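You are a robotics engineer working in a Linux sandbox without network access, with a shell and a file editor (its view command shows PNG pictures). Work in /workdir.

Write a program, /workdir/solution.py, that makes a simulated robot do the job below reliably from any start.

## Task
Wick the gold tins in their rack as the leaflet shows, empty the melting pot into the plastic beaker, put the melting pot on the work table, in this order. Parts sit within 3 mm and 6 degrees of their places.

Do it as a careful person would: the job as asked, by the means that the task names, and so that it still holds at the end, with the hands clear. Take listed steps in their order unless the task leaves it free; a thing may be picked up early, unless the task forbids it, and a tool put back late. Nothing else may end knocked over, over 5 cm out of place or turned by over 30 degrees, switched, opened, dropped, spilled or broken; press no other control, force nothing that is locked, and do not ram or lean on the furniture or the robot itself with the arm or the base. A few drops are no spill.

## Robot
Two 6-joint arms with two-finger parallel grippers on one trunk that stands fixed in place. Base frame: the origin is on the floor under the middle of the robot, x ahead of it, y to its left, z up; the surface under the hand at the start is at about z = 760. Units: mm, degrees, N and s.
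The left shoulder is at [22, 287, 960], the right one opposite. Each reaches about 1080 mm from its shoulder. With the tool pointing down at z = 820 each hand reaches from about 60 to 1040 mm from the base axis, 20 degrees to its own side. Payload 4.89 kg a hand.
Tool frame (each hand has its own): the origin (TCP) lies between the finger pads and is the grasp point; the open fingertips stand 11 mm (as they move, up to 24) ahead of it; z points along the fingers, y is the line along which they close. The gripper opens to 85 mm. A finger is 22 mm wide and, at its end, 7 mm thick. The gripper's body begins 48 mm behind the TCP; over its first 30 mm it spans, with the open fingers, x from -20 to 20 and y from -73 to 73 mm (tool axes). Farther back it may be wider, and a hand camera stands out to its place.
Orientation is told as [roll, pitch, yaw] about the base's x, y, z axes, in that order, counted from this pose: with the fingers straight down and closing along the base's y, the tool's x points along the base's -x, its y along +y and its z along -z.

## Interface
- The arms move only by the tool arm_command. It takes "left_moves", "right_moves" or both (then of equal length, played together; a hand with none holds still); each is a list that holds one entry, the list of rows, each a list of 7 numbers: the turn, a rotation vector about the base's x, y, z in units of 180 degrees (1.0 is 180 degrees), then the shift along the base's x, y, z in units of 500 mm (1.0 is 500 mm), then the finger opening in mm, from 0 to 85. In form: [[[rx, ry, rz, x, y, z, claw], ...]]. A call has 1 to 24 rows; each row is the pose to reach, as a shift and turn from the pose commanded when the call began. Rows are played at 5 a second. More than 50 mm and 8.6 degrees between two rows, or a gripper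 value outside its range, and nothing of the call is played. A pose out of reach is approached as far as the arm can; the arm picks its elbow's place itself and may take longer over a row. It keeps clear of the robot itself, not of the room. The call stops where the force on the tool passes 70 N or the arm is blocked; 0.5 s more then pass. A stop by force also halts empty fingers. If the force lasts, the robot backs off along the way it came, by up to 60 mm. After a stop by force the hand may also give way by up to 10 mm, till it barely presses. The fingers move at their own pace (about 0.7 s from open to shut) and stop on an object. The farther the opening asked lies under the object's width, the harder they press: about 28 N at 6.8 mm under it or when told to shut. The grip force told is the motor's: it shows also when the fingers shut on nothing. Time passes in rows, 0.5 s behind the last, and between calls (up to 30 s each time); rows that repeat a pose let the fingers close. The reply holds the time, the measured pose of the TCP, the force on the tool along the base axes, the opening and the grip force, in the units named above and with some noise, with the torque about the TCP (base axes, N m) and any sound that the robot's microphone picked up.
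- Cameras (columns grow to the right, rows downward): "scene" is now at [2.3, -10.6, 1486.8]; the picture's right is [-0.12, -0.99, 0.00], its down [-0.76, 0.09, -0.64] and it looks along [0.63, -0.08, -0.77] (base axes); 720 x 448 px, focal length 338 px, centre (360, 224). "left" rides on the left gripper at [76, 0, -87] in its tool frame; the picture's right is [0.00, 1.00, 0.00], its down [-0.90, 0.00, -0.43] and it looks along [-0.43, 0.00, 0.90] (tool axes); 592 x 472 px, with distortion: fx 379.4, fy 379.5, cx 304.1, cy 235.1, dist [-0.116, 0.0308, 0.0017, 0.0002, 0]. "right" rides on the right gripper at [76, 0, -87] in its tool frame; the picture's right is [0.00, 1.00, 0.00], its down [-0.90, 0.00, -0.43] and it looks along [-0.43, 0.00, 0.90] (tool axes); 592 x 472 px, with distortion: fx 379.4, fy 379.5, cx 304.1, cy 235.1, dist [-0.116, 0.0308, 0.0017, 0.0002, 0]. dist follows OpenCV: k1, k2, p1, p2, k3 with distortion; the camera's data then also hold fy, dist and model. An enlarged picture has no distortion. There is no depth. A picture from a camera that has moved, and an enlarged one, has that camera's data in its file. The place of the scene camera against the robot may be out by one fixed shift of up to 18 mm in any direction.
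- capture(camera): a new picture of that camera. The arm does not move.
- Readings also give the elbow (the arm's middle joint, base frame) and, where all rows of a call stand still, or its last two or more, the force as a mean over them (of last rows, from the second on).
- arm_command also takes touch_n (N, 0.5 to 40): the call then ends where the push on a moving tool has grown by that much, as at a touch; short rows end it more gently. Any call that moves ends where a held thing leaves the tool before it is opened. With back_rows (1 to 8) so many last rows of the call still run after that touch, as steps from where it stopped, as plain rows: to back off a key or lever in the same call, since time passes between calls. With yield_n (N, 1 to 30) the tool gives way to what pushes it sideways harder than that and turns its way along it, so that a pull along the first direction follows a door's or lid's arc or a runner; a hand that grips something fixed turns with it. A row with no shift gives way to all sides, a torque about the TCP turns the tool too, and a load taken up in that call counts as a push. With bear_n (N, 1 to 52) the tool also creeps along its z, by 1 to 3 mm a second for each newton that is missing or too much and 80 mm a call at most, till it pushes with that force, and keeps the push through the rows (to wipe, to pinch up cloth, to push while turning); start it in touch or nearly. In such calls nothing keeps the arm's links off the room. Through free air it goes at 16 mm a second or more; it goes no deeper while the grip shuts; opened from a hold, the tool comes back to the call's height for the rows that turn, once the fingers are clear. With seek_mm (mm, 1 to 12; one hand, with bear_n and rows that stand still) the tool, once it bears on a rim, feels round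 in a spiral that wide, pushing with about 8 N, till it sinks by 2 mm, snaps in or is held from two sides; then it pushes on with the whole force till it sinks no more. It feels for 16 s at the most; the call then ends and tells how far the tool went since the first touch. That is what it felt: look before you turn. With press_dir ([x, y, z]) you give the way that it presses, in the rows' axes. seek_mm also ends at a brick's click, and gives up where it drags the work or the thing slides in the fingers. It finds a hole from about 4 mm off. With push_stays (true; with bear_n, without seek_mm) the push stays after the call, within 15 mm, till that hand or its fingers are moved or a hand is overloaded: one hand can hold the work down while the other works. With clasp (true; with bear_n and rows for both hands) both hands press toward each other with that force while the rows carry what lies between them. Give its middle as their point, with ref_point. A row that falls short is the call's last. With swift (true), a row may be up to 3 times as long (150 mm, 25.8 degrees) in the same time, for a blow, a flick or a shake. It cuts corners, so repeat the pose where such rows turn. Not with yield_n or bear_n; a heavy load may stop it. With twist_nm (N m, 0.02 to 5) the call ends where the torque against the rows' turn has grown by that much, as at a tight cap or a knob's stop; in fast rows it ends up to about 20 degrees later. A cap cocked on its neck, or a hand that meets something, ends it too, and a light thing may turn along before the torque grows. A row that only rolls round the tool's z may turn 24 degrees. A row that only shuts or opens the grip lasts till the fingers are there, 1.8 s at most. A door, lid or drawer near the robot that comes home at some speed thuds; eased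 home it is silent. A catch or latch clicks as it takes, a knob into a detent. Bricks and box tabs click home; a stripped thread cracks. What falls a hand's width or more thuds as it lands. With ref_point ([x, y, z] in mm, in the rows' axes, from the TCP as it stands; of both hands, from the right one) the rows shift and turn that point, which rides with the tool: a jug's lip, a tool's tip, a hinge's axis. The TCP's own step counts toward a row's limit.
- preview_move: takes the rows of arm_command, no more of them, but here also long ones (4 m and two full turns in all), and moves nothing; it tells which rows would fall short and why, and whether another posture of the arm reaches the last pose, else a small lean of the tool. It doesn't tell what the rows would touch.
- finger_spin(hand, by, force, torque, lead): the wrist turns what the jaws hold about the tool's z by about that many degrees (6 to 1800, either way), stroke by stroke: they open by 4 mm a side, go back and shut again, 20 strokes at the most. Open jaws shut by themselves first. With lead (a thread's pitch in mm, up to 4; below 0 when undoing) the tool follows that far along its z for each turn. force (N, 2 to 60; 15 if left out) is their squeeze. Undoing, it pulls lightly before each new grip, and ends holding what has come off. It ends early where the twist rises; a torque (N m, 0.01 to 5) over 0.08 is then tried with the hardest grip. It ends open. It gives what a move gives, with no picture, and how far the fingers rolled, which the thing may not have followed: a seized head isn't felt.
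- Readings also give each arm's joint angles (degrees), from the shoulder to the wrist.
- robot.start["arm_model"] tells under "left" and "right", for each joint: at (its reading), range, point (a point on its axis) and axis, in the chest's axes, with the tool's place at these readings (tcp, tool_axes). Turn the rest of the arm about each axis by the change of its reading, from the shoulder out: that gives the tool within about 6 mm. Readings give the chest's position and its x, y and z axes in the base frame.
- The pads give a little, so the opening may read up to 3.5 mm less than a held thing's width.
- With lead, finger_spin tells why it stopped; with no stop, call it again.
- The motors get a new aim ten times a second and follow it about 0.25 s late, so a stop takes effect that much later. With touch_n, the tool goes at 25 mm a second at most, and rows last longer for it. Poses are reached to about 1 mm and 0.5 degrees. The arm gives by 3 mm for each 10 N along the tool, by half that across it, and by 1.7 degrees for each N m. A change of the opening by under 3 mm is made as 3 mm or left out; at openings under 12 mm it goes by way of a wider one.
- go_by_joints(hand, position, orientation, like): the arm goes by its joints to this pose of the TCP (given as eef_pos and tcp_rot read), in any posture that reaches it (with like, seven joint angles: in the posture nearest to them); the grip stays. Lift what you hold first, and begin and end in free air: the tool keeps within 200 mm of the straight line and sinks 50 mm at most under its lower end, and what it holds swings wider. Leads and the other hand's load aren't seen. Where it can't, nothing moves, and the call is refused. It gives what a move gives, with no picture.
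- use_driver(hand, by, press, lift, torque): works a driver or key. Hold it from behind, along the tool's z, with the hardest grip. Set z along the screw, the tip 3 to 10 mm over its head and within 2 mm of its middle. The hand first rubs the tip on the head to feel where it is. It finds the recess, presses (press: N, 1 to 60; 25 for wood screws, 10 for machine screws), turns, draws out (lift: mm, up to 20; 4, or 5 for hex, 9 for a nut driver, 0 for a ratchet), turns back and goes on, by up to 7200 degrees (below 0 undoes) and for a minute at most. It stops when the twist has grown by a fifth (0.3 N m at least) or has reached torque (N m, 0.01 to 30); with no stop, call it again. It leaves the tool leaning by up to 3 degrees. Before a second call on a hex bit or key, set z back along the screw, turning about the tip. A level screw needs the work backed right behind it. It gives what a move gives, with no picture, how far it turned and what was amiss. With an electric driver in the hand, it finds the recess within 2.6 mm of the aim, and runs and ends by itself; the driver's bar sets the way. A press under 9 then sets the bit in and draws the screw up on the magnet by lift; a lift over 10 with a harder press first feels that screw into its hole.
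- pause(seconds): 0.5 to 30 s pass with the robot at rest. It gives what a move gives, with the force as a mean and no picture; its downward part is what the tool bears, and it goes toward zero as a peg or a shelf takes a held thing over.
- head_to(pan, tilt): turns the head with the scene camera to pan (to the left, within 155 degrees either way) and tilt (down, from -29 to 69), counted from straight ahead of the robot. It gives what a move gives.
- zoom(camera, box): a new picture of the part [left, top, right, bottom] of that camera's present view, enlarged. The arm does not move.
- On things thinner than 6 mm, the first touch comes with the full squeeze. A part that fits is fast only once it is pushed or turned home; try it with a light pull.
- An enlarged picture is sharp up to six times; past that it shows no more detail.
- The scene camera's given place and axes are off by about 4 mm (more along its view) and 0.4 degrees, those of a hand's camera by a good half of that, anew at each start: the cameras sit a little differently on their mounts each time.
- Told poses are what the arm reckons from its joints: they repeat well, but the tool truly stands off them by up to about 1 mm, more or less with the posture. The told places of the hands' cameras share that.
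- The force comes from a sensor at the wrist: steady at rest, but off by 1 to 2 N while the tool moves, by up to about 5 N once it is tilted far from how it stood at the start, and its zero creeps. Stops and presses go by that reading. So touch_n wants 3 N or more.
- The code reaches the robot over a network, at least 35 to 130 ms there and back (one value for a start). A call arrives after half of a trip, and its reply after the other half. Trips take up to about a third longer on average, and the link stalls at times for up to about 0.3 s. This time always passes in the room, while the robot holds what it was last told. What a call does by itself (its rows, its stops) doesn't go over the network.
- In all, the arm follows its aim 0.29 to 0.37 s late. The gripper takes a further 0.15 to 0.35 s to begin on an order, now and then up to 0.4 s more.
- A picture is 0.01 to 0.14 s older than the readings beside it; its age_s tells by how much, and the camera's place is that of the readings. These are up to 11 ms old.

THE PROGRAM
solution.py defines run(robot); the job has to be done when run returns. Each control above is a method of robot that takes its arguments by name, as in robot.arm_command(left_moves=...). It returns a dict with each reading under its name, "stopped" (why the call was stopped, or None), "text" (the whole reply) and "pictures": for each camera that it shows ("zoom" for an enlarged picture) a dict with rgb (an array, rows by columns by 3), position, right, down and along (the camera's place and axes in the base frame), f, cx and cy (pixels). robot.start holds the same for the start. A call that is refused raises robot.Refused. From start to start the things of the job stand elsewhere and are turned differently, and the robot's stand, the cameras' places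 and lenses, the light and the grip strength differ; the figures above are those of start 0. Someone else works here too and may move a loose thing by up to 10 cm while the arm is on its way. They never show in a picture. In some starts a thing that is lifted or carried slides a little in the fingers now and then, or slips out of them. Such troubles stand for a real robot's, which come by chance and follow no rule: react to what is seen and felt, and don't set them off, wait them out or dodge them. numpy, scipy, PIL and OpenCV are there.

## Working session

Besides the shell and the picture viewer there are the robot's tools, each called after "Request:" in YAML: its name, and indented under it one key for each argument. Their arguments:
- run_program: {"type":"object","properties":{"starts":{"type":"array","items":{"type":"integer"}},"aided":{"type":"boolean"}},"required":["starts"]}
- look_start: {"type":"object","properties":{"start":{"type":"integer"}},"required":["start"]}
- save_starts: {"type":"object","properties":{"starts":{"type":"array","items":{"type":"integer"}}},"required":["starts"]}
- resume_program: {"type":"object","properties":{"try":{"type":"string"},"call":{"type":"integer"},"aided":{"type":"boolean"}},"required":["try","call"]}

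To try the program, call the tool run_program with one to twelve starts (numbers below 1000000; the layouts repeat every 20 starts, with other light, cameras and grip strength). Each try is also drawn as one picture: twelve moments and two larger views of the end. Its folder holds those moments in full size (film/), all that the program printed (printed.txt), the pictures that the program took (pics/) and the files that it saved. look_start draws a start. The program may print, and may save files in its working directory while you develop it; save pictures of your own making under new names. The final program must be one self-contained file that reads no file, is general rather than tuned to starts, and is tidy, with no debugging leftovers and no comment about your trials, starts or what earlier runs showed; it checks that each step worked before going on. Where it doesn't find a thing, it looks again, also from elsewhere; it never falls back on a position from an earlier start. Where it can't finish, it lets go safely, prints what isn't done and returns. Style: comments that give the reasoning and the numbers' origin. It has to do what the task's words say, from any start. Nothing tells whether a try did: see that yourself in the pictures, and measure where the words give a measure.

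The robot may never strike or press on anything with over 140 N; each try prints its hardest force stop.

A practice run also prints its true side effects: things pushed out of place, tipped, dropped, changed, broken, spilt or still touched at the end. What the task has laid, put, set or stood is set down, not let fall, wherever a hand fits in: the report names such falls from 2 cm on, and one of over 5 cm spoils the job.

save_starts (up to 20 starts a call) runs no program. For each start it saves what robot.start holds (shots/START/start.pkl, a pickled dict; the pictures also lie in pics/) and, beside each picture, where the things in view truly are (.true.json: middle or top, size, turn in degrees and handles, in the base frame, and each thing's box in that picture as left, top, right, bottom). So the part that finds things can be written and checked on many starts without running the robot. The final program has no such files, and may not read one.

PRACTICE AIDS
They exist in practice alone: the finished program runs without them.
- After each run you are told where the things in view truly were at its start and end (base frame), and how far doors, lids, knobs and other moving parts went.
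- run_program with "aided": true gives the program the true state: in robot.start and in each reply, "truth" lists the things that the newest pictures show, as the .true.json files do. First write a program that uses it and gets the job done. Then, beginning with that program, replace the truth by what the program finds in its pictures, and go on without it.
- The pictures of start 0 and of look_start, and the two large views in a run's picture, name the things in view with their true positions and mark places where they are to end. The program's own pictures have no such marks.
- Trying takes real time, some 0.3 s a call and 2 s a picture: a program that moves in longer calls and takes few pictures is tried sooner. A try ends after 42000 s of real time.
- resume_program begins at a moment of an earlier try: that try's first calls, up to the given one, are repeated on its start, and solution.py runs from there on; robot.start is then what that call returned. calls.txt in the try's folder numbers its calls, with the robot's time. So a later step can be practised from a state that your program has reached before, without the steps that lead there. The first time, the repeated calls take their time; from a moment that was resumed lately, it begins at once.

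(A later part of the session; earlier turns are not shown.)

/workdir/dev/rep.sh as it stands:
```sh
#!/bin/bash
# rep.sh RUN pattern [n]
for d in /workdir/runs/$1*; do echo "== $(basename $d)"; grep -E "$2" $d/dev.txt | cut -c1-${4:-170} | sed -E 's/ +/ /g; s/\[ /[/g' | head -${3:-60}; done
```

Request:
run_program:
  starts: [101,102,103,105,106,108,110,111,112,114,115,117]

```text
start 101: the program ran to its end; ended at 643 s after 325 calls; force stops 0; side effects: none; picture: runs/027_start101/film.png
truly, at the start (base frame, mm): wicking rack middle [647.0, 95.0, 790.0], turned 89.0 degrees; gold tealight tin middle [611.0, 324.0, 773.0], turned -95.0 degrees; gold tealight tin middle [605.0, 253.0, 773.0], turned -95.0 degrees; gold tealight tin middle [538.0, 313.0, 773.0], turned -79.0 degrees; gold tealight tin middle [525.0, 251.0, 773.0], turned -136.0 degrees; tabbed wick middle [461.0, -204.0, 780.0], turned 43.0 degrees; tabbed wick middle [517.0, -111.0, 784.0], turned -88.0 degrees; tabbed wick middle [462.0, -66.0, 780.0], turned -106.0 degrees; tabbed wick middle [461.0, -127.0, 780.0], turned -45.0 degrees; wick bar middle [578.0, -131.0, 779.0], turned -88.0 degrees; wick bar middle [628.0, -129.0, 779.0], turned -88.0 degrees; melting pot middle [882.0, 424.0, 864.0], turned -109.0 degrees; plastic beaker middle [794.0, 250.0, 816.0], turned 132.0 degrees; work table top [865.0, -222.0, 760.0], turned -90.0 degrees; tin board middle [572.0, 291.0, 764.0], turned -95.0 degrees
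truly, at the end (base frame, mm): wicking rack middle [647.0, 95.0, 790.0], turned 89.0 degrees; gold tealight tin middle [678.0, 125.0, 781.0], turned -92.0 degrees; gold tealight tin middle [677.0, 63.0, 781.0], turned -65.0 degrees; gold tealight tin middle [616.0, 127.0, 781.0], turned -79.0 degrees; gold tealight tin middle [615.0, 65.0, 781.0], turned -150.0 degrees; tabbed wick middle [679.0, 125.0, 793.0], turned -88.0 degrees; tabbed wick middle [678.0, 63.0, 793.0], turned -106.0 degrees; wick bar middle [617.0, 96.0, 800.0], turned -91.0 degrees; wick bar middle [679.0, 94.0, 800.0], turned -91.0 degrees; melting pot middle [725.0, -38.0, 792.0], turned -71.0 degrees; plastic beaker middle [794.0, 250.0, 816.0], turned 132.0 degrees; work table top [865.0, -222.0, 760.0], turned -90.0 degrees; wicking leaflet middle [601.0, -476.0, 893.0], turned -85.0 degrees
truly, parts that move: power strip switch turns from -12 (shut) to 12 (open) degrees: 12 at the start, 12 to 12 on the way, 12 at the end; heat dial turns from 0 (shut) to 180 (open) degrees: 0 at the start, 0 to 0 on the way, 0 at the end
The tins are wicked, the wax is in the beaker and the melting pot stands on the table.

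start 102: the program ran to its end; ended at 638 s after 328 calls; force stops 0; side effects: none; picture: runs/027_start102/film.png
truly, at the start (base frame, mm): wicking rack middle [457.0, -124.0, 790.0], turned -77.0 degrees; gold tealight tin middle [482.0, 117.0, 773.0], turned -7.0 degrees; gold tealight tin middle [484.0, 30.0, 773.0], turned -35.0 degrees; gold tealight tin middle [403.0, 113.0, 773.0], turned -93.0 degrees; gold tealight tin middle [400.0, 41.0, 773.0], turned -93.0 degrees; tabbed wick middle [360.0, -401.0, 780.0], turned -155.0 degrees; tabbed wick middle [361.0, -346.0, 780.0], turned 150.0 degrees; tabbed wick middle [541.0, -310.0, 780.0], turned 57.0 degrees; tabbed wick middle [541.0, -419.0, 780.0], turned -138.0 degrees; wick bar middle [455.0, -335.0, 779.0], turned -90.0 degrees; wick bar middle [505.0, -335.0, 779.0], turned -90.0 degrees; melting pot middle [793.0, 225.0, 864.0], turned -103.0 degrees; plastic beaker middle [602.0, 47.0, 805.0], turned -24.0 degrees; work table top [765.0, -423.0, 760.0], turned -90.0 degrees; tin board middle [437.0, 75.0, 764.0], turned -93.0 degrees; power strip switch middle [617.0, 346.0, 790.0], turned to 12.0 degrees (shut -12.0, open 12.0)
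truly, at the end (base frame, mm): wicking rack middle [457.0, -124.0, 790.0], turned -77.0 degrees; gold tealight tin middle [479.0, -87.0, 781.0], turned -7.0 degrees; gold tealight tin middle [433.0, -161.0, 781.0], turned 10.0 degrees; gold tealight tin middle [420.0, -100.0, 781.0], turned -93.0 degrees; gold tealight tin middle [493.0, -147.0, 781.0], turned -107.0 degrees; tabbed wick middle [493.0, -147.0, 793.0], turned -155.0 degrees; tabbed wick middle [479.0, -87.0, 793.0], turned 150.0 degrees; tabbed wick middle [419.0, -101.0, 793.0], turned 57.0 degrees; tabbed wick middle [433.0, -160.0, 793.0], turned -138.0 degrees; wick bar middle [486.0, -117.0, 800.0], turned -77.0 degrees; wick bar middle [427.0, -131.0, 800.0], turned -77.0 degrees; melting pot middle [610.0, -187.0, 792.0], turned -151.0 degrees; plastic beaker middle [602.0, 47.0, 805.0], turned -24.0 degrees; work table top [765.0, -423.0, 760.0], turned -90.0 degrees; empty tealight tin middle [749.0, 478.0, 870.0], turned -107.0 degrees; wicking leaflet middle [551.0, -673.0, 893.0], turned -95.0 degrees
truly, parts that move: power strip switch turns from -12 (shut) to 12 (open) degrees: 12 at the start, 12 to 12 on the way, 12 at the end; heat dial turns from 0 (shut) to 180 (open) degrees: 0 at the start, 0 to 0 on the way, 0 at the end
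The tins are wicked, the wax is in the beaker and the melting pot stands on the table.

start 103: the program ran to its end; ended at 658 s after 345 calls; force stops 0; side effects: none; picture: runs/027_start103/film.png
truly, at the start (base frame, mm): wicking rack middle [443.0, -15.0, 790.0], turned -89.0 degrees; gold tealight tin middle [443.0, 227.0, 773.0], turned -85.0 degrees; gold tealight tin middle [449.0, 155.0, 773.0], turned -85.0 degrees; gold tealight tin middle [372.0, 221.0, 773.0], turned -85.0 degrees; gold tealight tin middle [359.0, 156.0, 773.0], turned 22.0 degrees; tabbed wick middle [310.0, -272.0, 780.0], turned 96.0 degrees; tabbed wick middle [328.0, -317.0, 780.0], turned -135.0 degrees; tabbed wick middle [360.0, -251.0, 784.0], turned -89.0 degrees; tabbed wick middle [361.0, -295.0, 784.0], turned -89.0 degrees; wick bar middle [420.0, -228.0, 779.0], turned -89.0 degrees; wick bar middle [470.0, -228.0, 779.0], turned -89.0 degrees; melting pot middle [750.0, 332.0, 864.0], turned -100.0 degrees; plastic beaker middle [590.0, 139.0, 805.0], turned -131.0 degrees; work table top [715.0, -323.0, 760.0], turned -90.0 degrees; tin board middle [410.0, 188.0, 764.0], turned -85.0 degrees; wood slice coaster middle [697.0, 164.0, 765.0], turned -54.0 degrees
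truly, at the end (base frame, mm): wicking rack middle [443.0, -15.0, 790.0], turned -89.0 degrees; gold tealight tin middle [412.0, 15.0, 781.0], turned -102.0 degrees; gold tealight tin middle [413.0, -47.0, 781.0], turned -55.0 degrees; gold tealight tin middle [474.0, 16.0, 781.0], turned -70.0 degrees; gold tealight tin middle [475.0, -46.0, 781.0], turned 96.0 degrees; tabbed wick middle [474.0, -46.0, 793.0], turned 96.0 degrees; wick bar middle [474.0, -15.0, 800.0], turned -89.0 degrees; wick bar middle [412.0, -16.0, 800.0], turned -89.0 degrees; melting pot middle [515.0, -270.0, 792.0], turned -100.0 degrees; plastic beaker middle [590.0, 139.0, 805.0], turned -131.0 degrees; work table top [715.0, -323.0, 760.0], turned -90.0 degrees; wicking leaflet middle [441.0, -580.0, 893.0], turned -93.0 degrees; power strip switch middle [568.0, 443.0, 790.0], turned to 12.0 degrees (shut -12.0, open 12.0); empty tealight tin middle [699.0, 578.0, 870.0], turned -107.0 degrees; empty tealight tin middle [725.0, 506.0, 868.0], turned -93.0 degrees; empty tealight tin middle [700.0, 546.0, 855.0], turned -90.0 degrees
truly, parts that move: power strip switch turns from -12 (shut) to 12 (open) degrees: 12 at the start, 12 to 12 on the way, 12 at the end
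The tins are wicked, the wax is in the beaker and the melting pot stands on the table.

start 105: the program ran to its end; ended at 596 s after 323 calls; force stops 0; side effects: none; picture: runs/027_start105/film.png
truly, at the start (base frame, mm): wicking rack middle [404.0, 29.0, 790.0], turned 48.0 degrees; gold tealight tin middle [443.0, 273.0, 773.0], turned -88.0 degrees; gold tealight tin middle [445.0, 201.0, 773.0], turned -88.0 degrees; gold tealight tin middle [351.0, 274.0, 773.0], turned -61.0 degrees; gold tealight tin middle [373.0, 199.0, 773.0], turned -88.0 degrees; tabbed wick middle [307.0, -102.0, 780.0], turned -157.0 degrees; tabbed wick middle [488.0, -174.0, 780.0], turned 11.0 degrees; tabbed wick middle [345.0, -207.0, 784.0], turned -90.0 degrees; tabbed wick middle [345.0, -251.0, 784.0], turned -90.0 degrees; wick bar middle [405.0, -185.0, 779.0], turned -90.0 degrees; wick bar middle [455.0, -185.0, 779.0], turned -90.0 degrees; melting pot middle [713.0, 373.0, 864.0], turned -110.0 degrees; plastic beaker middle [528.0, 195.0, 805.0], turned 103.0 degrees; work table top [715.0, -272.0, 760.0], turned -90.0 degrees; empty tealight tin middle [751.0, 545.0, 872.0], turned -80.0 degrees; empty tealight tin middle [725.0, 556.0, 868.0], turned -93.0 degrees
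truly, at the end (base frame, mm): wicking rack middle [404.0, 29.0, 790.0], turned 48.0 degrees; gold tealight tin middle [403.0, 72.0, 781.0], turned -104.0 degrees; gold tealight tin middle [360.0, 26.0, 781.0], turned 2.0 degrees; gold tealight tin middle [448.0, 31.0, 781.0], turned -61.0 degrees; gold tealight tin middle [407.0, -15.0, 781.0], turned -88.0 degrees; tabbed wick middle [402.0, 72.0, 793.0], turned -157.0 degrees; tabbed wick middle [448.0, 31.0, 793.0], turned -90.0 degrees; wick bar middle [381.0, 49.0, 800.0], turned 48.0 degrees; wick bar middle [428.0, 8.0, 800.0], turned -132.0 degrees; melting pot middle [716.0, 373.0, 864.0], turned -110.0 degrees; plastic beaker middle [528.0, 195.0, 805.0], turned 103.0 degrees; work table top [715.0, -272.0, 760.0], turned -90.0 degrees; wicking leaflet middle [523.0, -531.0, 893.0], turned -90.0 degrees; power strip switch middle [552.0, 513.0, 790.0], turned to 12.0 degrees (shut -12.0, open 12.0); empty tealight tin middle [725.0, 556.0, 868.0], turned -93.0 degrees; hot plate plug middle [633.0, 512.0, 790.0], turned -91.0 degrees
truly, parts that move: power strip switch turns from -12 (shut) to 12 (open) degrees: 12 at the start, 12 to 12 on the way, 12 at the end; heat dial turns from 0 (shut) to 180 (open) degrees: 0 at the start, 0 to 0 on the way, 0 at the end
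Stopped, as the pour was stopped: it fell short of its aim. Not done: emptying the melting pot, putting the melting pot on the table.

start 106: the program ran to its end; ended at 654 s after 339 calls; force stops 0; side effects: none; picture: runs/027_start106/film.png
truly, at the start (base frame, mm): wicking rack middle [440.0, -134.0, 790.0], turned -173.0 degrees; gold tealight tin middle [449.0, 68.0, 773.0], turned 180.0 degrees; gold tealight tin middle [440.0, 1.0, 773.0], turned 19.0 degrees; gold tealight tin middle [370.0, 104.0, 773.0], turned -129.0 degrees; gold tealight tin middle [376.0, 0.0, 773.0], turned -169.0 degrees; tabbed wick middle [354.0, -439.0, 780.0], turned -154.0 degrees; tabbed wick middle [371.0, -260.0, 784.0], turned 43.0 degrees; tabbed wick middle [307.0, -236.0, 780.0], turned 7.0 degrees; tabbed wick middle [371.0, -392.0, 784.0], turned -90.0 degrees; wick bar middle [431.0, -326.0, 779.0], turned -90.0 degrees; wick bar middle [481.0, -327.0, 779.0], turned -90.0 degrees; melting pot middle [732.0, 224.0, 864.0], turned -109.0 degrees; plastic beaker middle [614.0, 31.0, 810.0], turned 43.0 degrees; work table top [715.0, -422.0, 760.0], turned -90.0 degrees; tin board middle [415.0, 54.0, 764.0], turned -80.0 degrees
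truly, at the end (base frame, mm): wicking rack middle [440.0, -134.0, 790.0], turned -173.0 degrees; gold tealight tin middle [406.0, -106.0, 781.0], turned -165.0 degrees; gold tealight tin middle [413.0, -168.0, 781.0], turned 15.0 degrees; gold tealight tin middle [467.0, -100.0, 781.0], turned -128.0 degrees; gold tealight tin middle [475.0, -160.0, 781.0], turned -169.0 degrees; tabbed wick middle [413.0, -168.0, 793.0], turned -155.0 degrees; tabbed wick middle [468.0, -99.0, 793.0], turned 43.0 degrees; tabbed wick middle [474.0, -160.0, 793.0], turned 7.0 degrees; tabbed wick middle [405.0, -107.0, 793.0], turned -90.0 degrees; wick bar middle [437.0, -103.0, 800.0], turned 7.0 degrees; wick bar middle [445.0, -164.0, 800.0], turned 7.0 degrees; melting pot middle [550.0, -223.0, 792.0], turned -91.0 degrees; plastic beaker middle [614.0, 31.0, 810.0], turned 43.0 degrees; work table top [715.0, -422.0, 760.0], turned -90.0 degrees; empty tealight tin middle [699.0, 478.0, 870.0], turned -107.0 degrees; empty tealight tin middle [700.0, 446.0, 855.0], turned -90.0 degrees
truly, parts that move: power strip switch turns from -12 (shut) to 12 (open) degrees: 12 at the start, 12 to 12 on the way, 12 at the end
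The tins are wicked, the wax is in the beaker and the melting pot stands on the table.

start 108: the program ran to its end; ended at 658 s after 350 calls; force stops 0; side effects: none; picture: runs/027_start108/film.png
truly, at the start (base frame, mm): wicking rack middle [469.0, -72.0, 790.0], turned -73.0 degrees; gold tealight tin middle [454.0, 167.0, 773.0], turned -86.0 degrees; gold tealight tin middle [459.0, 96.0, 773.0], turned -86.0 degrees; gold tealight tin middle [382.0, 162.0, 773.0], turned -86.0 degrees; gold tealight tin middle [387.0, 90.0, 773.0], turned -86.0 degrees; tabbed wick middle [493.0, -258.0, 780.0], turned -48.0 degrees; tabbed wick middle [345.0, -263.0, 784.0], turned -90.0 degrees; tabbed wick middle [366.0, -383.0, 780.0], turned -165.0 degrees; wick bar middle [405.0, -285.0, 779.0], turned -90.0 degrees; wick bar middle [455.0, -285.0, 779.0], turned -90.0 degrees; melting pot middle [731.0, 275.0, 864.0], turned -104.0 degrees; plastic beaker middle [688.0, 100.0, 816.0], turned -118.0 degrees; work table top [715.0, -373.0, 760.0], turned -90.0 degrees; wick board middle [400.0, -285.0, 767.0], turned -90.0 degrees
truly, at the end (base frame, mm): wicking rack middle [469.0, -72.0, 790.0], turned -73.0 degrees; gold tealight tin middle [430.0, -52.0, 781.0], turned -101.0 degrees; gold tealight tin middle [447.0, -110.0, 781.0], turned -40.0 degrees; gold tealight tin middle [490.0, -33.0, 781.0], turned -74.0 degrees; gold tealight tin middle [507.0, -93.0, 781.0], turned 165.0 degrees; tabbed wick middle [489.0, -33.0, 793.0], turned -48.0 degrees; tabbed wick middle [508.0, -92.0, 793.0], turned -90.0 degrees; tabbed wick middle [448.0, -110.0, 793.0], turned -165.0 degrees; tabbed wick middle [430.0, -51.0, 793.0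], turned 20.0 degrees; wick bar middle [440.0, -81.0, 800.0], turned -73.0 degrees; wick bar middle [499.0, -63.0, 800.0], turned -73.0 degrees; melting pot middle [534.0, 57.0, 792.0], turned -120.0 degrees; plastic beaker middle [688.0, 100.0, 816.0], turned -118.0 degrees; work table top [715.0, -373.0, 760.0], turned -90.0 degrees; wicking leaflet middle [508.0, -624.0, 893.0], turned -89.0 degrees; empty tealight tin middle [699.0, 528.0, 870.0], turned -107.0 degrees
truly, parts that move: power strip switch turns from -12 (shut) to 12 (open) degrees: 12 at the start, 12 to 12 on the way, 12 at the end; heat dial turns from 0 (shut) to 180 (open) degrees: 0 at the start, 0 to 0 on the way, 0 at the end
The tins are wicked, the wax is in the beaker and the melting pot stands on the table.

start 110: the program ran to its end; ended at 700 s after 358 calls; force stops 0; side effects: none; picture: runs/027_start110/film.png
truly, at the start (base frame, mm): wicking rack middle [541.0, 11.0, 790.0], turned -6.0 degrees; gold tealight tin middle [557.0, 264.0, 773.0], turned -91.0 degrees; gold tealight tin middle [556.0, 192.0, 773.0], turned -91.0 degrees; gold tealight tin middle [486.0, 265.0, 773.0], turned -91.0 degrees; gold tealight tin middle [502.0, 177.0, 773.0], turned -177.0 degrees; tabbed wick middle [408.0, -113.0, 780.0], turned -42.0 degrees; tabbed wick middle [419.0, -232.0, 780.0], turned -135.0 degrees; tabbed wick middle [476.0, -200.0, 784.0], turned -87.0 degrees; tabbed wick middle [407.0, -288.0, 780.0], turned -35.0 degrees; wick bar middle [535.0, -175.0, 779.0], turned -87.0 degrees; wick bar middle [585.0, -172.0, 779.0], turned -87.0 degrees; melting pot middle [820.0, 378.0, 864.0], turned -107.0 degrees; plastic beaker middle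 [673.0, 162.0, 816.0], turned 164.0 degrees; work table top [815.0, -272.0, 760.0], turned -90.0 degrees; tin board middle [521.0, 229.0, 764.0], turned -91.0 degrees; wick board middle [530.0, -175.0, 767.0], turned -87.0 degrees
truly, at the end (base frame, mm): wicking rack middle [541.0, 11.0, 790.0], turned -6.0 degrees; gold tealight tin middle [575.0, 38.0, 781.0], turned -166.0 degrees; gold tealight tin middle [568.0, -23.0, 781.0], turned -91.0 degrees; gold tealight tin middle [513.0, 46.0, 781.0], turned -90.0 degrees; gold tealight tin middle [507.0, -16.0, 781.0], turned 170.0 degrees; tabbed wick middle [575.0, 39.0, 793.0], turned -43.0 degrees; tabbed wick middle [569.0, -22.0, 793.0], turned -135.0 degrees; tabbed wick middle [507.0, -16.0, 793.0], turned -36.0 degrees; wick bar middle [544.0, 42.0, 800.0], turned -6.0 degrees; wick bar middle [538.0, -19.0, 800.0], turned -6.0 degrees; melting pot middle [659.0, -91.0, 792.0], turned -70.0 degrees; plastic beaker middle [673.0, 162.0, 816.0], turned 164.0 degrees; work table top [815.0, -272.0, 760.0], turned -90.0 degrees; wicking leaflet middle [599.0, -523.0, 893.0], turned -92.0 degrees; power strip switch middle [652.0, 510.0, 790.0], turned to 12.0 degrees (shut -12.0, open 12.0)
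truly, parts that move: power strip switch turns from -12 (shut) to 12 (open) degrees: 12 at the start, 12 to 12 on the way, 12 at the end; heat dial turns from 0 (shut) to 180 (open) degrees: 0 at the start, 0 to 0 on the way, 0 at the end
The tins are wicked, the wax is in the beaker and the melting pot stands on the table.

start 111: the program ran to its end; ended at 685 s after 356 calls; force stops 0; side effects: none; picture: runs/027_start111/film.png
truly, at the start (base frame, mm): wicking rack middle [535.0, -16.0, 790.0], turned 165.0 degrees; gold tealight tin middle [535.0, 240.0, 773.0], turned -180.0 degrees; gold tealight tin middle [537.0, 162.0, 773.0], turned -123.0 degrees; gold tealight tin middle [427.0, 213.0, 773.0], turned 131.0 degrees; gold tealight tin middle [453.0, 132.0, 773.0], turned 7.0 degrees; tabbed wick middle [460.0, -160.0, 784.0], turned -84.0 degrees; tabbed wick middle [465.0, -204.0, 784.0], turned -84.0 degrees; tabbed wick middle [469.0, -248.0, 784.0], turned -84.0 degrees; tabbed wick middle [411.0, -259.0, 780.0], turned -14.0 degrees; wick bar middle [527.0, -219.0, 779.0], turned -84.0 degrees; wick bar middle [576.0, -214.0, 779.0], turned -84.0 degrees; melting pot middle [832.0, 324.0, 864.0], turned -109.0 degrees; plastic beaker middle [698.0, 150.0, 805.0], turned -37.0 degrees; work table top [815.0, -323.0, 760.0], turned -90.0 degrees; wick board middle [522.0, -220.0, 767.0], turned -84.0 degrees
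truly, at the end (base frame, mm): wicking rack middle [535.0, -16.0, 790.0], turned 165.0 degrees; gold tealight tin middle [513.0, 23.0, 781.0], turned -180.0 degrees; gold tealight tin middle [557.0, -53.0, 781.0], turned -122.0 degrees; gold tealight tin middle [573.0, 7.0, 781.0], turned 145.0 degrees; gold tealight tin middle [496.0, -38.0, 781.0], turned 5.0 degrees; tabbed wick middle [573.0, 6.0, 793.0], turned -84.0 degrees; tabbed wick middle [557.0, -53.0, 793.0], turned -84.0 degrees; tabbed wick middle [497.0, -37.0, 793.0], turned -15.0 degrees; wick bar middle [526.0, -45.0, 800.0], turned -16.0 degrees; wick bar middle [544.0, 14.0, 800.0], turned -15.0 degrees; melting pot middle [634.0, -135.0, 792.0], turned -80.0 degrees; plastic beaker middle [698.0, 150.0, 805.0], turned -37.0 degrees; work table top [815.0, -323.0, 760.0], turned -90.0 degrees; wicking leaflet middle [609.0, -560.0, 893.0], turned -87.0 degrees; power strip switch middle [669.0, 462.0, 790.0], turned to 12.0 degrees (shut -12.0, open 12.0)
truly, parts that move: power strip switch turns from -12 (shut) to 12 (open) degrees: 12 at the start, 12 to 12 on the way, 12 at the end
The tins are wicked, the wax is in the beaker and the melting pot stands on the table.

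start 112: the program ran to its end; ended at 725 s after 367 calls; force stops 0; side effects: none; picture: runs/027_start112/film.png
truly, at the start (base frame, mm): wicking rack middle [421.0, -15.0, 790.0], turned -171.0 degrees; gold tealight tin middle [424.0, 224.0, 773.0], turned -78.0 degrees; gold tealight tin middle [440.0, 154.0, 773.0], turned -78.0 degrees; gold tealight tin middle [354.0, 208.0, 773.0], turned -78.0 degrees; gold tealight tin middle [369.0, 138.0, 773.0], turned -78.0 degrees; tabbed wick middle [262.0, -193.0, 780.0], turned 148.0 degrees; tabbed wick middle [295.0, -213.0, 784.0], turned -90.0 degrees; tabbed wick middle [258.0, -295.0, 780.0], turned 92.0 degrees; tabbed wick middle [438.0, -172.0, 780.0], turned -8.0 degrees; wick bar middle [355.0, -235.0, 779.0], turned -90.0 degrees; wick bar middle [405.0, -235.0, 779.0], turned -90.0 degrees; melting pot middle [684.0, 320.0, 864.0], turned -105.0 degrees; plastic beaker middle [585.0, 121.0, 810.0], turned 88.0 degrees; work table top [665.0, -323.0, 760.0], turned -90.0 degrees
truly, at the end (base frame, mm): wicking rack middle [421.0, -15.0, 790.0], turned -170.0 degrees; gold tealight tin middle [386.0, 10.0, 781.0], turned -75.0 degrees; gold tealight tin middle [395.0, -51.0, 781.0], turned -76.0 degrees; gold tealight tin middle [446.0, 20.0, 781.0], turned -135.0 degrees; gold tealight tin middle [457.0, -41.0, 781.0], turned -76.0 degrees; tabbed wick middle [457.0, -41.0, 793.0], turned 149.0 degrees; tabbed wick middle [394.0, -51.0, 793.0], turned 122.0 degrees; wick bar middle [426.0, -46.0, 800.0], turned 10.0 degrees; wick bar middle [416.0, 16.0, 800.0], turned 10.0 degrees; melting pot middle [451.0, -204.0, 792.0], turned -101.0 degrees; plastic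 beaker middle [584.0, 123.0, 810.0], turned 87.0 degrees; work table top [665.0, -323.0, 760.0], turned -90.0 degrees; wicking leaflet middle [416.0, -556.0, 893.0], turned -88.0 degrees; empty tealight tin middle [675.0, 506.0, 868.0], turned -93.0 degrees; empty tealight tin middle [701.0, 495.0, 872.0], turned -80.0 degrees; power strip switch middle [511.0, 446.0, 790.0], turned to 12.0 degrees (shut -12.0, open 12.0)
truly, parts that move: power strip switch turns from -12 (shut) to 12 (open) degrees: 12 at the start, 12 to 12 on the way, 12 at the end
The tins are wicked, the wax is in the beaker and the melting pot stands on the table.

start 114: the program ran to its end; ended at 647 s after 334 calls; force stops 0; side effects: spilled 88 ml or g; something was spilt; picture: runs/027_start114/film.png
truly, at the start (base frame, mm): wicking rack middle [401.0, -23.0, 790.0], turned -86.0 degrees; gold tealight tin middle [435.0, 202.0, 773.0], turned -152.0 degrees; gold tealight tin middle [435.0, 138.0, 773.0], turned -86.0 degrees; gold tealight tin middle [358.0, 205.0, 773.0], turned -86.0 degrees; gold tealight tin middle [355.0, 131.0, 773.0], turned 59.0 degrees; tabbed wick middle [488.0, -224.0, 780.0], turned -59.0 degrees; tabbed wick middle [345.0, -257.0, 784.0], turned -90.0 degrees; tabbed wick middle [491.0, -291.0, 780.0], turned -30.0 degrees; wick bar middle [405.0, -235.0, 779.0], turned -90.0 degrees; wick bar middle [455.0, -235.0, 779.0], turned -90.0 degrees; melting pot middle [732.0, 324.0, 864.0], turned -109.0 degrees; plastic beaker middle [594.0, 129.0, 805.0], turned 57.0 degrees; work table top [715.0, -323.0, 760.0], turned -90.0 degrees; tin board middle [397.0, 171.0, 764.0], turned -86.0 degrees; wood slice coaster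 middle [691.0, 152.0, 765.0], turned -49.0 degrees; heat dial middle [736.0, 249.0, 782.0], turned to 0.0 degrees (shut 0.0, open 180.0)
truly, at the end (base frame, mm): wicking rack middle [401.0, -23.0, 790.0], turned -86.0 degrees; gold tealight tin middle [369.0, 6.0, 781.0], turned -150.0 degrees; gold tealight tin middle [373.0, -55.0, 781.0], turned 169.0 degrees; gold tealight tin middle [431.0, 11.0, 781.0], turned -86.0 degrees; gold tealight tin middle [434.0, -52.0, 781.0], turned 89.0 degrees; tabbed wick middle [435.0, -51.0, 793.0], turned -46.0 degrees; wick bar middle [432.0, -20.0, 800.0], turned -87.0 degrees; wick bar middle [371.0, -24.0, 800.0], turned -86.0 degrees; melting pot middle [556.0, -105.0, 792.0], turned -170.0 degrees; plastic beaker middle [594.0, 129.0, 805.0], turned 57.0 degrees; work table top [715.0, -323.0, 760.0], turned -90.0 degrees; wicking leaflet middle [507.0, -570.0, 893.0], turned -98.0 degrees; power strip switch middle [569.0, 462.0, 790.0], turned to 12.0 degrees (shut -12.0, open 12.0); empty tealight tin middle [699.0, 578.0, 870.0], turned -107.0 degrees; empty tealight tin middle [725.0, 506.0, 868.0], turned -93.0 degrees; empty tealight tin middle [700.0, 546.0, 855.0], turned -90.0 degrees
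truly, parts that move: heat dial turns from 0 (shut) to 180 (open) degrees: 0 at the start, 0 to 0 on the way, 0 at the end; power strip switch turns from -12 (shut) to 12 (open) degrees: 12 at the start, 12 to 12 on the way, 12 at the end
The tins are wicked, the wax is in the beaker and the melting pot stands on the table.

start 115: the program ran to its end; ended at 702 s after 357 calls; force stops 0; side effects: none; picture: runs/027_start115/film.png
truly, at the start (base frame, mm): wicking rack middle [440.0, -12.0, 790.0], turned -81.0 degrees; gold tealight tin middle [465.0, 218.0, 773.0], turned -95.0 degrees; gold tealight tin middle [459.0, 146.0, 773.0], turned -95.0 degrees; gold tealight tin middle [393.0, 224.0, 773.0], turned -95.0 degrees; gold tealight tin middle [371.0, 141.0, 773.0], turned 98.0 degrees; tabbed wick middle [337.0, -135.0, 780.0], turned 12.0 degrees; tabbed wick middle [375.0, -135.0, 780.0], turned 15.0 degrees; tabbed wick middle [319.0, -334.0, 780.0], turned 13.0 degrees; wick bar middle [405.0, -235.0, 779.0], turned -90.0 degrees; wick bar middle [455.0, -235.0, 779.0], turned -90.0 degrees; melting pot middle [721.0, 322.0, 864.0], turned -110.0 degrees; plastic beaker middle [635.0, 116.0, 816.0], turned 5.0 degrees; work table top [715.0, -323.0, 760.0], turned -90.0 degrees; tin board middle [426.0, 185.0, 764.0], turned -95.0 degrees; wood slice coaster middle [658.0, 152.0, 765.0], turned -26.0 degrees; heat dial middle [725.0, 248.0, 782.0], turned to 0.0 degrees (shut 0.0, open 180.0)
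truly, at the end (base frame, mm): wicking rack middle [440.0, -13.0, 790.0], turned -81.0 degrees; gold tealight tin middle [404.0, 13.0, 781.0], turned -95.0 degrees; gold tealight tin middle [413.0, -48.0, 781.0], turned -75.0 degrees; gold tealight tin middle [465.0, 23.0, 781.0], turned -102.0 degrees; gold tealight tin middle [475.0, -38.0, 781.0], turned 99.0 degrees; tabbed wick middle [475.0, -38.0, 793.0], turned 12.0 degrees; wick bar middle [409.0, -18.0, 800.0], turned -81.0 degrees; wick bar middle [471.0, -8.0, 800.0], turned -81.0 degrees; melting pot middle [503.0, -187.0, 792.0], turned -90.0 degrees; plastic beaker middle [635.0, 116.0, 816.0], turned 5.0 degrees; work table top [715.0, -323.0, 760.0], turned -90.0 degrees; wicking leaflet middle [514.0, -573.0, 893.0], turned -86.0 degrees; power strip switch middle [561.0, 463.0, 790.0], turned to 12.0 degrees (shut -12.0, open 12.0); empty tealight tin middle [699.0, 578.0, 870.0], turned -107.0 degrees; empty tealight tin middle [725.0, 506.0, 868.0], turned -93.0 degrees; empty tealight tin middle [700.0, 546.0, 855.0], turned -90.0 degrees
truly, parts that move: heat dial turns from 0 (shut) to 180 (open) degrees: 0 at the start, 0 to 0 on the way, 0 at the end; power strip switch turns from -12 (shut) to 12 (open) degrees: 12 at the start, 12 to 12 on the way, 12 at the end
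The tins are wicked, the wax is in the beaker and the melting pot stands on the table.

start 117: the program ran to its end; ended at 653 s after 331 calls; force stops 0; side effects: none; picture: runs/027_start117/film.png
truly, at the start (base frame, mm): wicking rack middle [571.0, 81.0, 790.0], turned 170.0 degrees; gold tealight tin middle [527.0, 292.0, 773.0], turned -97.0 degrees; gold tealight tin middle [518.0, 221.0, 773.0], turned -97.0 degrees; gold tealight tin middle [456.0, 302.0, 773.0], turned -97.0 degrees; gold tealight tin middle [446.0, 230.0, 773.0], turned -97.0 degrees; tabbed wick middle [412.0, -113.0, 780.0], turned -21.0 degrees; tabbed wick middle [436.0, -33.0, 780.0], turned 42.0 degrees; tabbed wick middle [412.0, -163.0, 780.0], turned 83.0 degrees; tabbed wick middle [590.0, -198.0, 780.0], turned -142.0 degrees; wick bar middle [505.0, -135.0, 779.0], turned -90.0 degrees; wick bar middle [555.0, -135.0, 779.0], turned -90.0 degrees; melting pot middle [850.0, 427.0, 864.0], turned -101.0 degrees; plastic beaker middle [620.0, 337.0, 805.0], turned -177.0 degrees; work table top [815.0, -222.0, 760.0], turned -90.0 degrees; wick board middle [500.0, -135.0, 767.0], turned -90.0 degrees
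truly, at the end (base frame, mm): wicking rack middle [571.0, 81.0, 790.0], turned 170.0 degrees; gold tealight tin middle [534.0, 57.0, 781.0], turned -98.0 degrees; gold tealight tin middle [596.0, 46.0, 781.0], turned -98.0 degrees; gold tealight tin middle [545.0, 117.0, 781.0], turned -98.0 degrees; gold tealight tin middle [607.0, 106.0, 781.0], turned -98.0 degrees; tabbed wick middle [606.0, 106.0, 793.0], turned 42.0 degrees; tabbed wick middle [595.0, 46.0, 793.0], turned 83.0 degrees; wick bar middle [566.0, 51.0, 800.0], turned -10.0 degrees; wick bar middle [576.0, 112.0, 800.0], turned -10.0 degrees; melting pot middle [609.0, -64.0, 792.0], turned -90.0 degrees; plastic beaker middle [620.0, 337.0, 805.0], turned -177.0 degrees; work table top [815.0, -222.0, 760.0], turned -90.0 degrees; wicking leaflet middle [620.0, -461.0, 893.0], turned -90.0 degrees; power strip switch middle [670.0, 541.0, 790.0], turned to 12.0 degrees (shut -12.0, open 12.0)
truly, parts that move: power strip switch turns from -12 (shut) to 12 (open) degrees: 12 at the start, 12 to 12 on the way, 12 at the end; heat dial turns from 0 (shut) to 180 (open) degrees: 0 at the start, 0 to 0 on the way, 0 at the end
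The tins are wicked, the wax is in the beaker and the melting pot stands on the table.
```

```bash
cd /workdir; for s in 105 114; do echo == $s; grep -E "beaker|BEAKER|pot |pour|lower|set plan|STOP|Stopped|sound" runs/027_start$s/dev.txt | grep -v "measure_held" | cut -c1-190 | sed -E 's/ +/ /g'; done; dev/rep.sh 027 "lost|doubt|aside|tipped|STOP|Trace|Error|sound" 20 150
```

```text
== 105
29 t51 find_pot POT_OUTLINE [758.65 354.61 894.05] d [ 0.43 -1.49 0. ] rot [ 0. 0. -0.7] s0.63
278 t522 watch_beaker BEAKER_OUTLINE [527.17 192.83 851.55] d [-0.21 -0.3 0. ] rot [0. 0. 0.] s0.51
 call 298 pot grip 33.4 22.6 [-0.82785771 -0.10295985 0.30493928] 0.7055555555555556
 call 301 pot held [ 46.3 0.7 100.7] [180.1 66.9 -0.2] 0.78125 33.4
 call 301 pour plan (np.float64(32.94357574396285), 100.0, np.int64(-20), 1)
 call 303 pot held [ 46.2 0.6 100.3] [179.9 67. -0.2] 0.79375 33.4
283 t550 beaker_stays BEAKER_OUTLINE [526.62 192.17 851.55] d [-0.77 -0.96 0. ] rot [0. 0. 0.] s0.52
284 t555 beaker_stays BEAKER_OUTLINE [526.8 191.92 851.55] d [-0.58 -1.21 0. ] rot [0. 0. 0.] s0.60
 call 309 Stopped, as the pour was stopped: it fell short of its aim. Not done: emptying the melting pot, putting the melting pot on the table.
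 call 316 lower 5 None -0.30000000000000004 [656.4 394.6 896. ]
 call 318 lower 0 None 0.6000000000000001 [655.7 394.7 891.2]
 call 320 lower -3 stopped in row 3 (left hand): the force on the tool changed by as much as was asked; the commanded pose now lies on the row's line, as far along as the tool got 1.8 [6
== 114
25 t53 find_pot POT_OUTLINE [778.08 306.5 895.32] d [ 0.02 -0.66 0. ] rot [ 0. 0. -0.3] s0.55
318 t531 watch_beaker BEAKER_OUTLINE [885.99 14.62 853.63] d [-0.08 -0.01 0. ] rot [0. 0. 0.] s0.50
 call 298 pot grip 33.6 23.8 [0.17387724 0.64207163 0.53988787] 0.6091954022988506
 call 301 pot held [ 44.6 0.9 100.7] [180.5 67.5 0.2] 0.8125 33.6
 call 301 pour plan (np.float64(32.924061330949286), 100.0, np.int64(-20), 1)
 call 304 pot held [ 44.3 0.7 100.7] [180.7 67.8 0.1] 0.7 33.6
346 t560 beaker_stays BEAKER_OUTLINE [885.9 14.59 853.63] d [-0.17 -0.04 0. ] rot [0. 0. 0.] s0.49
347 t566 beaker_stays BEAKER_OUTLINE [885.95 14.42 853.63] d [-0.12 -0.2 0. ] rot [0. 0. 0.] s0.47
 call 318 pot held [ 44.2 0.7 100.8] [180.7 67.7 0.1] 0.8 33.6
 call 319 set plan 83.11163330078125 [ 563.81256637 -151.29749864 823.31715488] -80.0
 call 322 pot held [ 44.2 0.6 100.9] [180.4 67.6 0.3] 0.85 33.6
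 call 326 lower 5 None -0.19999999999999996 [544.7 -42.7 826.3]
 call 328 lower 0 None 0.8000000000000003 [544.2 -41.9 821.1]
 call 330 lower -3 stopped in row 4 (left hand): the force on the tool changed by as much as was asked; the commanded pose now lies on the row's line, as far along as the tool got 0.5 [5
 call 333 pot stands 0.7090909090909091 2.2891574735845266
 call 333 The tins are wicked, the wax is in the beaker and the melting pot stands on the table.
== 027_start101
== 027_start102
== 027_start103
 call 62 tipped [7.8 -3.1 0. ]
== 027_start105
== 027_start106
== 027_start108
 call 42 tipped [8.7 -1.6 0. ]
 call 72 tipped [3. -1.8 0. ]
== 027_start110
 call 29 lost there is no tin between the fingers [501.9 176.6 867.6]
== 027_start111
 call 29 lost there is no tin between the fingers [453.2 132.2 866.7]
== 027_start112
== 027_start114
== 027_start115
 call 30 t90 STOP stopped in row 9 (left hand): the held thing left the tool; the commanded pose is now the measured one
 call 30 lost the left hand lost its load [413.5 -48.7 867.4]
== 027_start117
```

View /workdir/runs/027_start114/film.png

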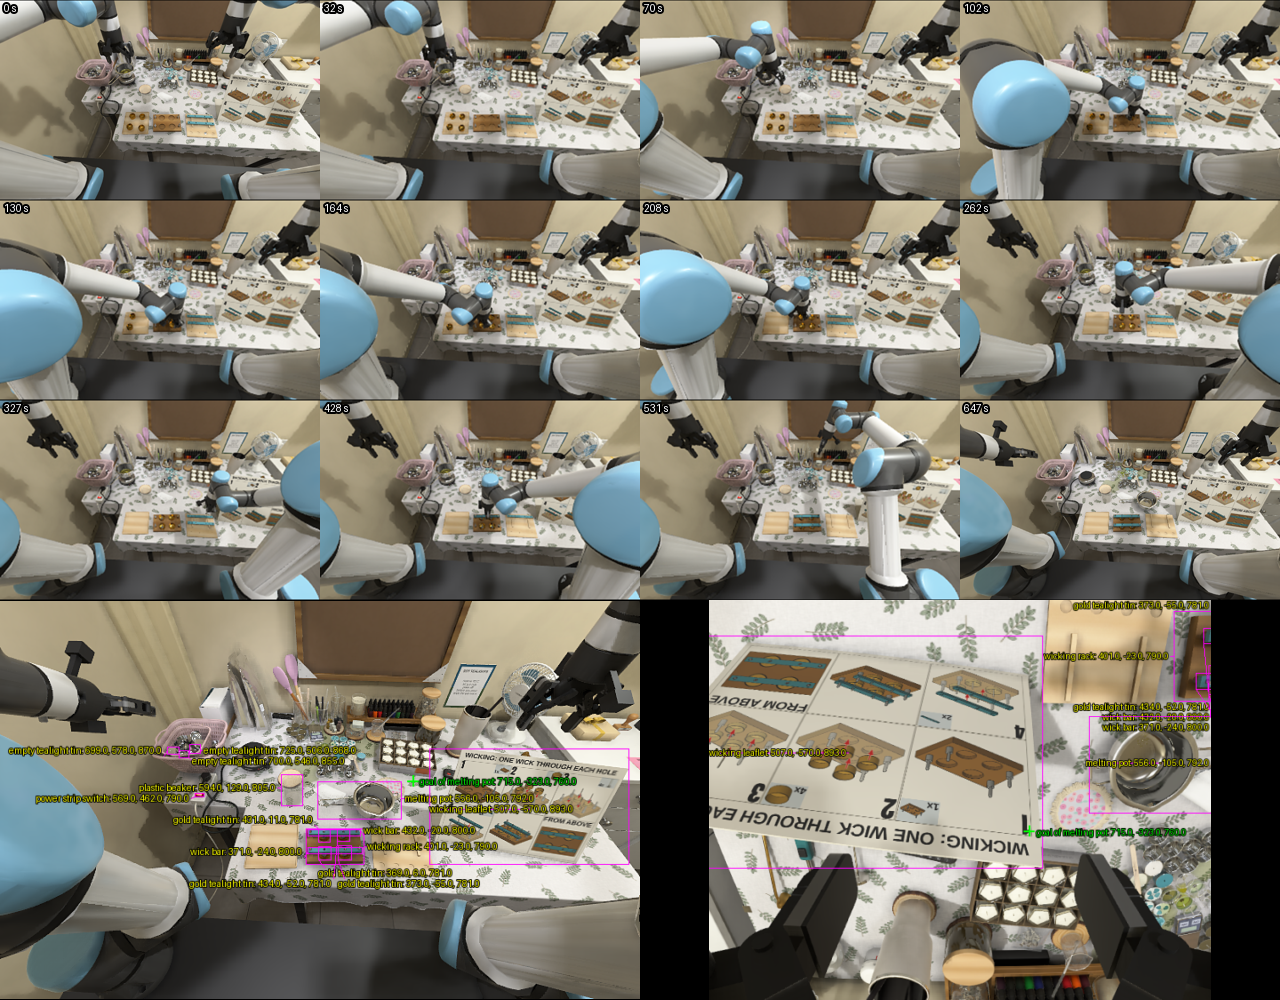

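```bash
cd /workdir && wc -l src/*.py && ls runs | tail -30
```

```text
   277 src/a_base.py
   308 src/b_vision.py
   360 src/c_things.py
    84 src/d_room.py
   312 src/e_job.py
   324 src/f_wicking.py
   277 src/g_pouring.py
  1942 total
024_start15
024_start16
024_start17
024_start18
024_start19
025_start40
025_start41
025_start42
025_start43
025_start45
026_start0
026_start13
026_start15
026_start16
026_start19
026_start4
026_start7
026_start9
027_start101
027_start102
027_start103
027_start105
027_start106
027_start108
027_start110
027_start111
027_start112
027_start114
027_start115
027_start117
```

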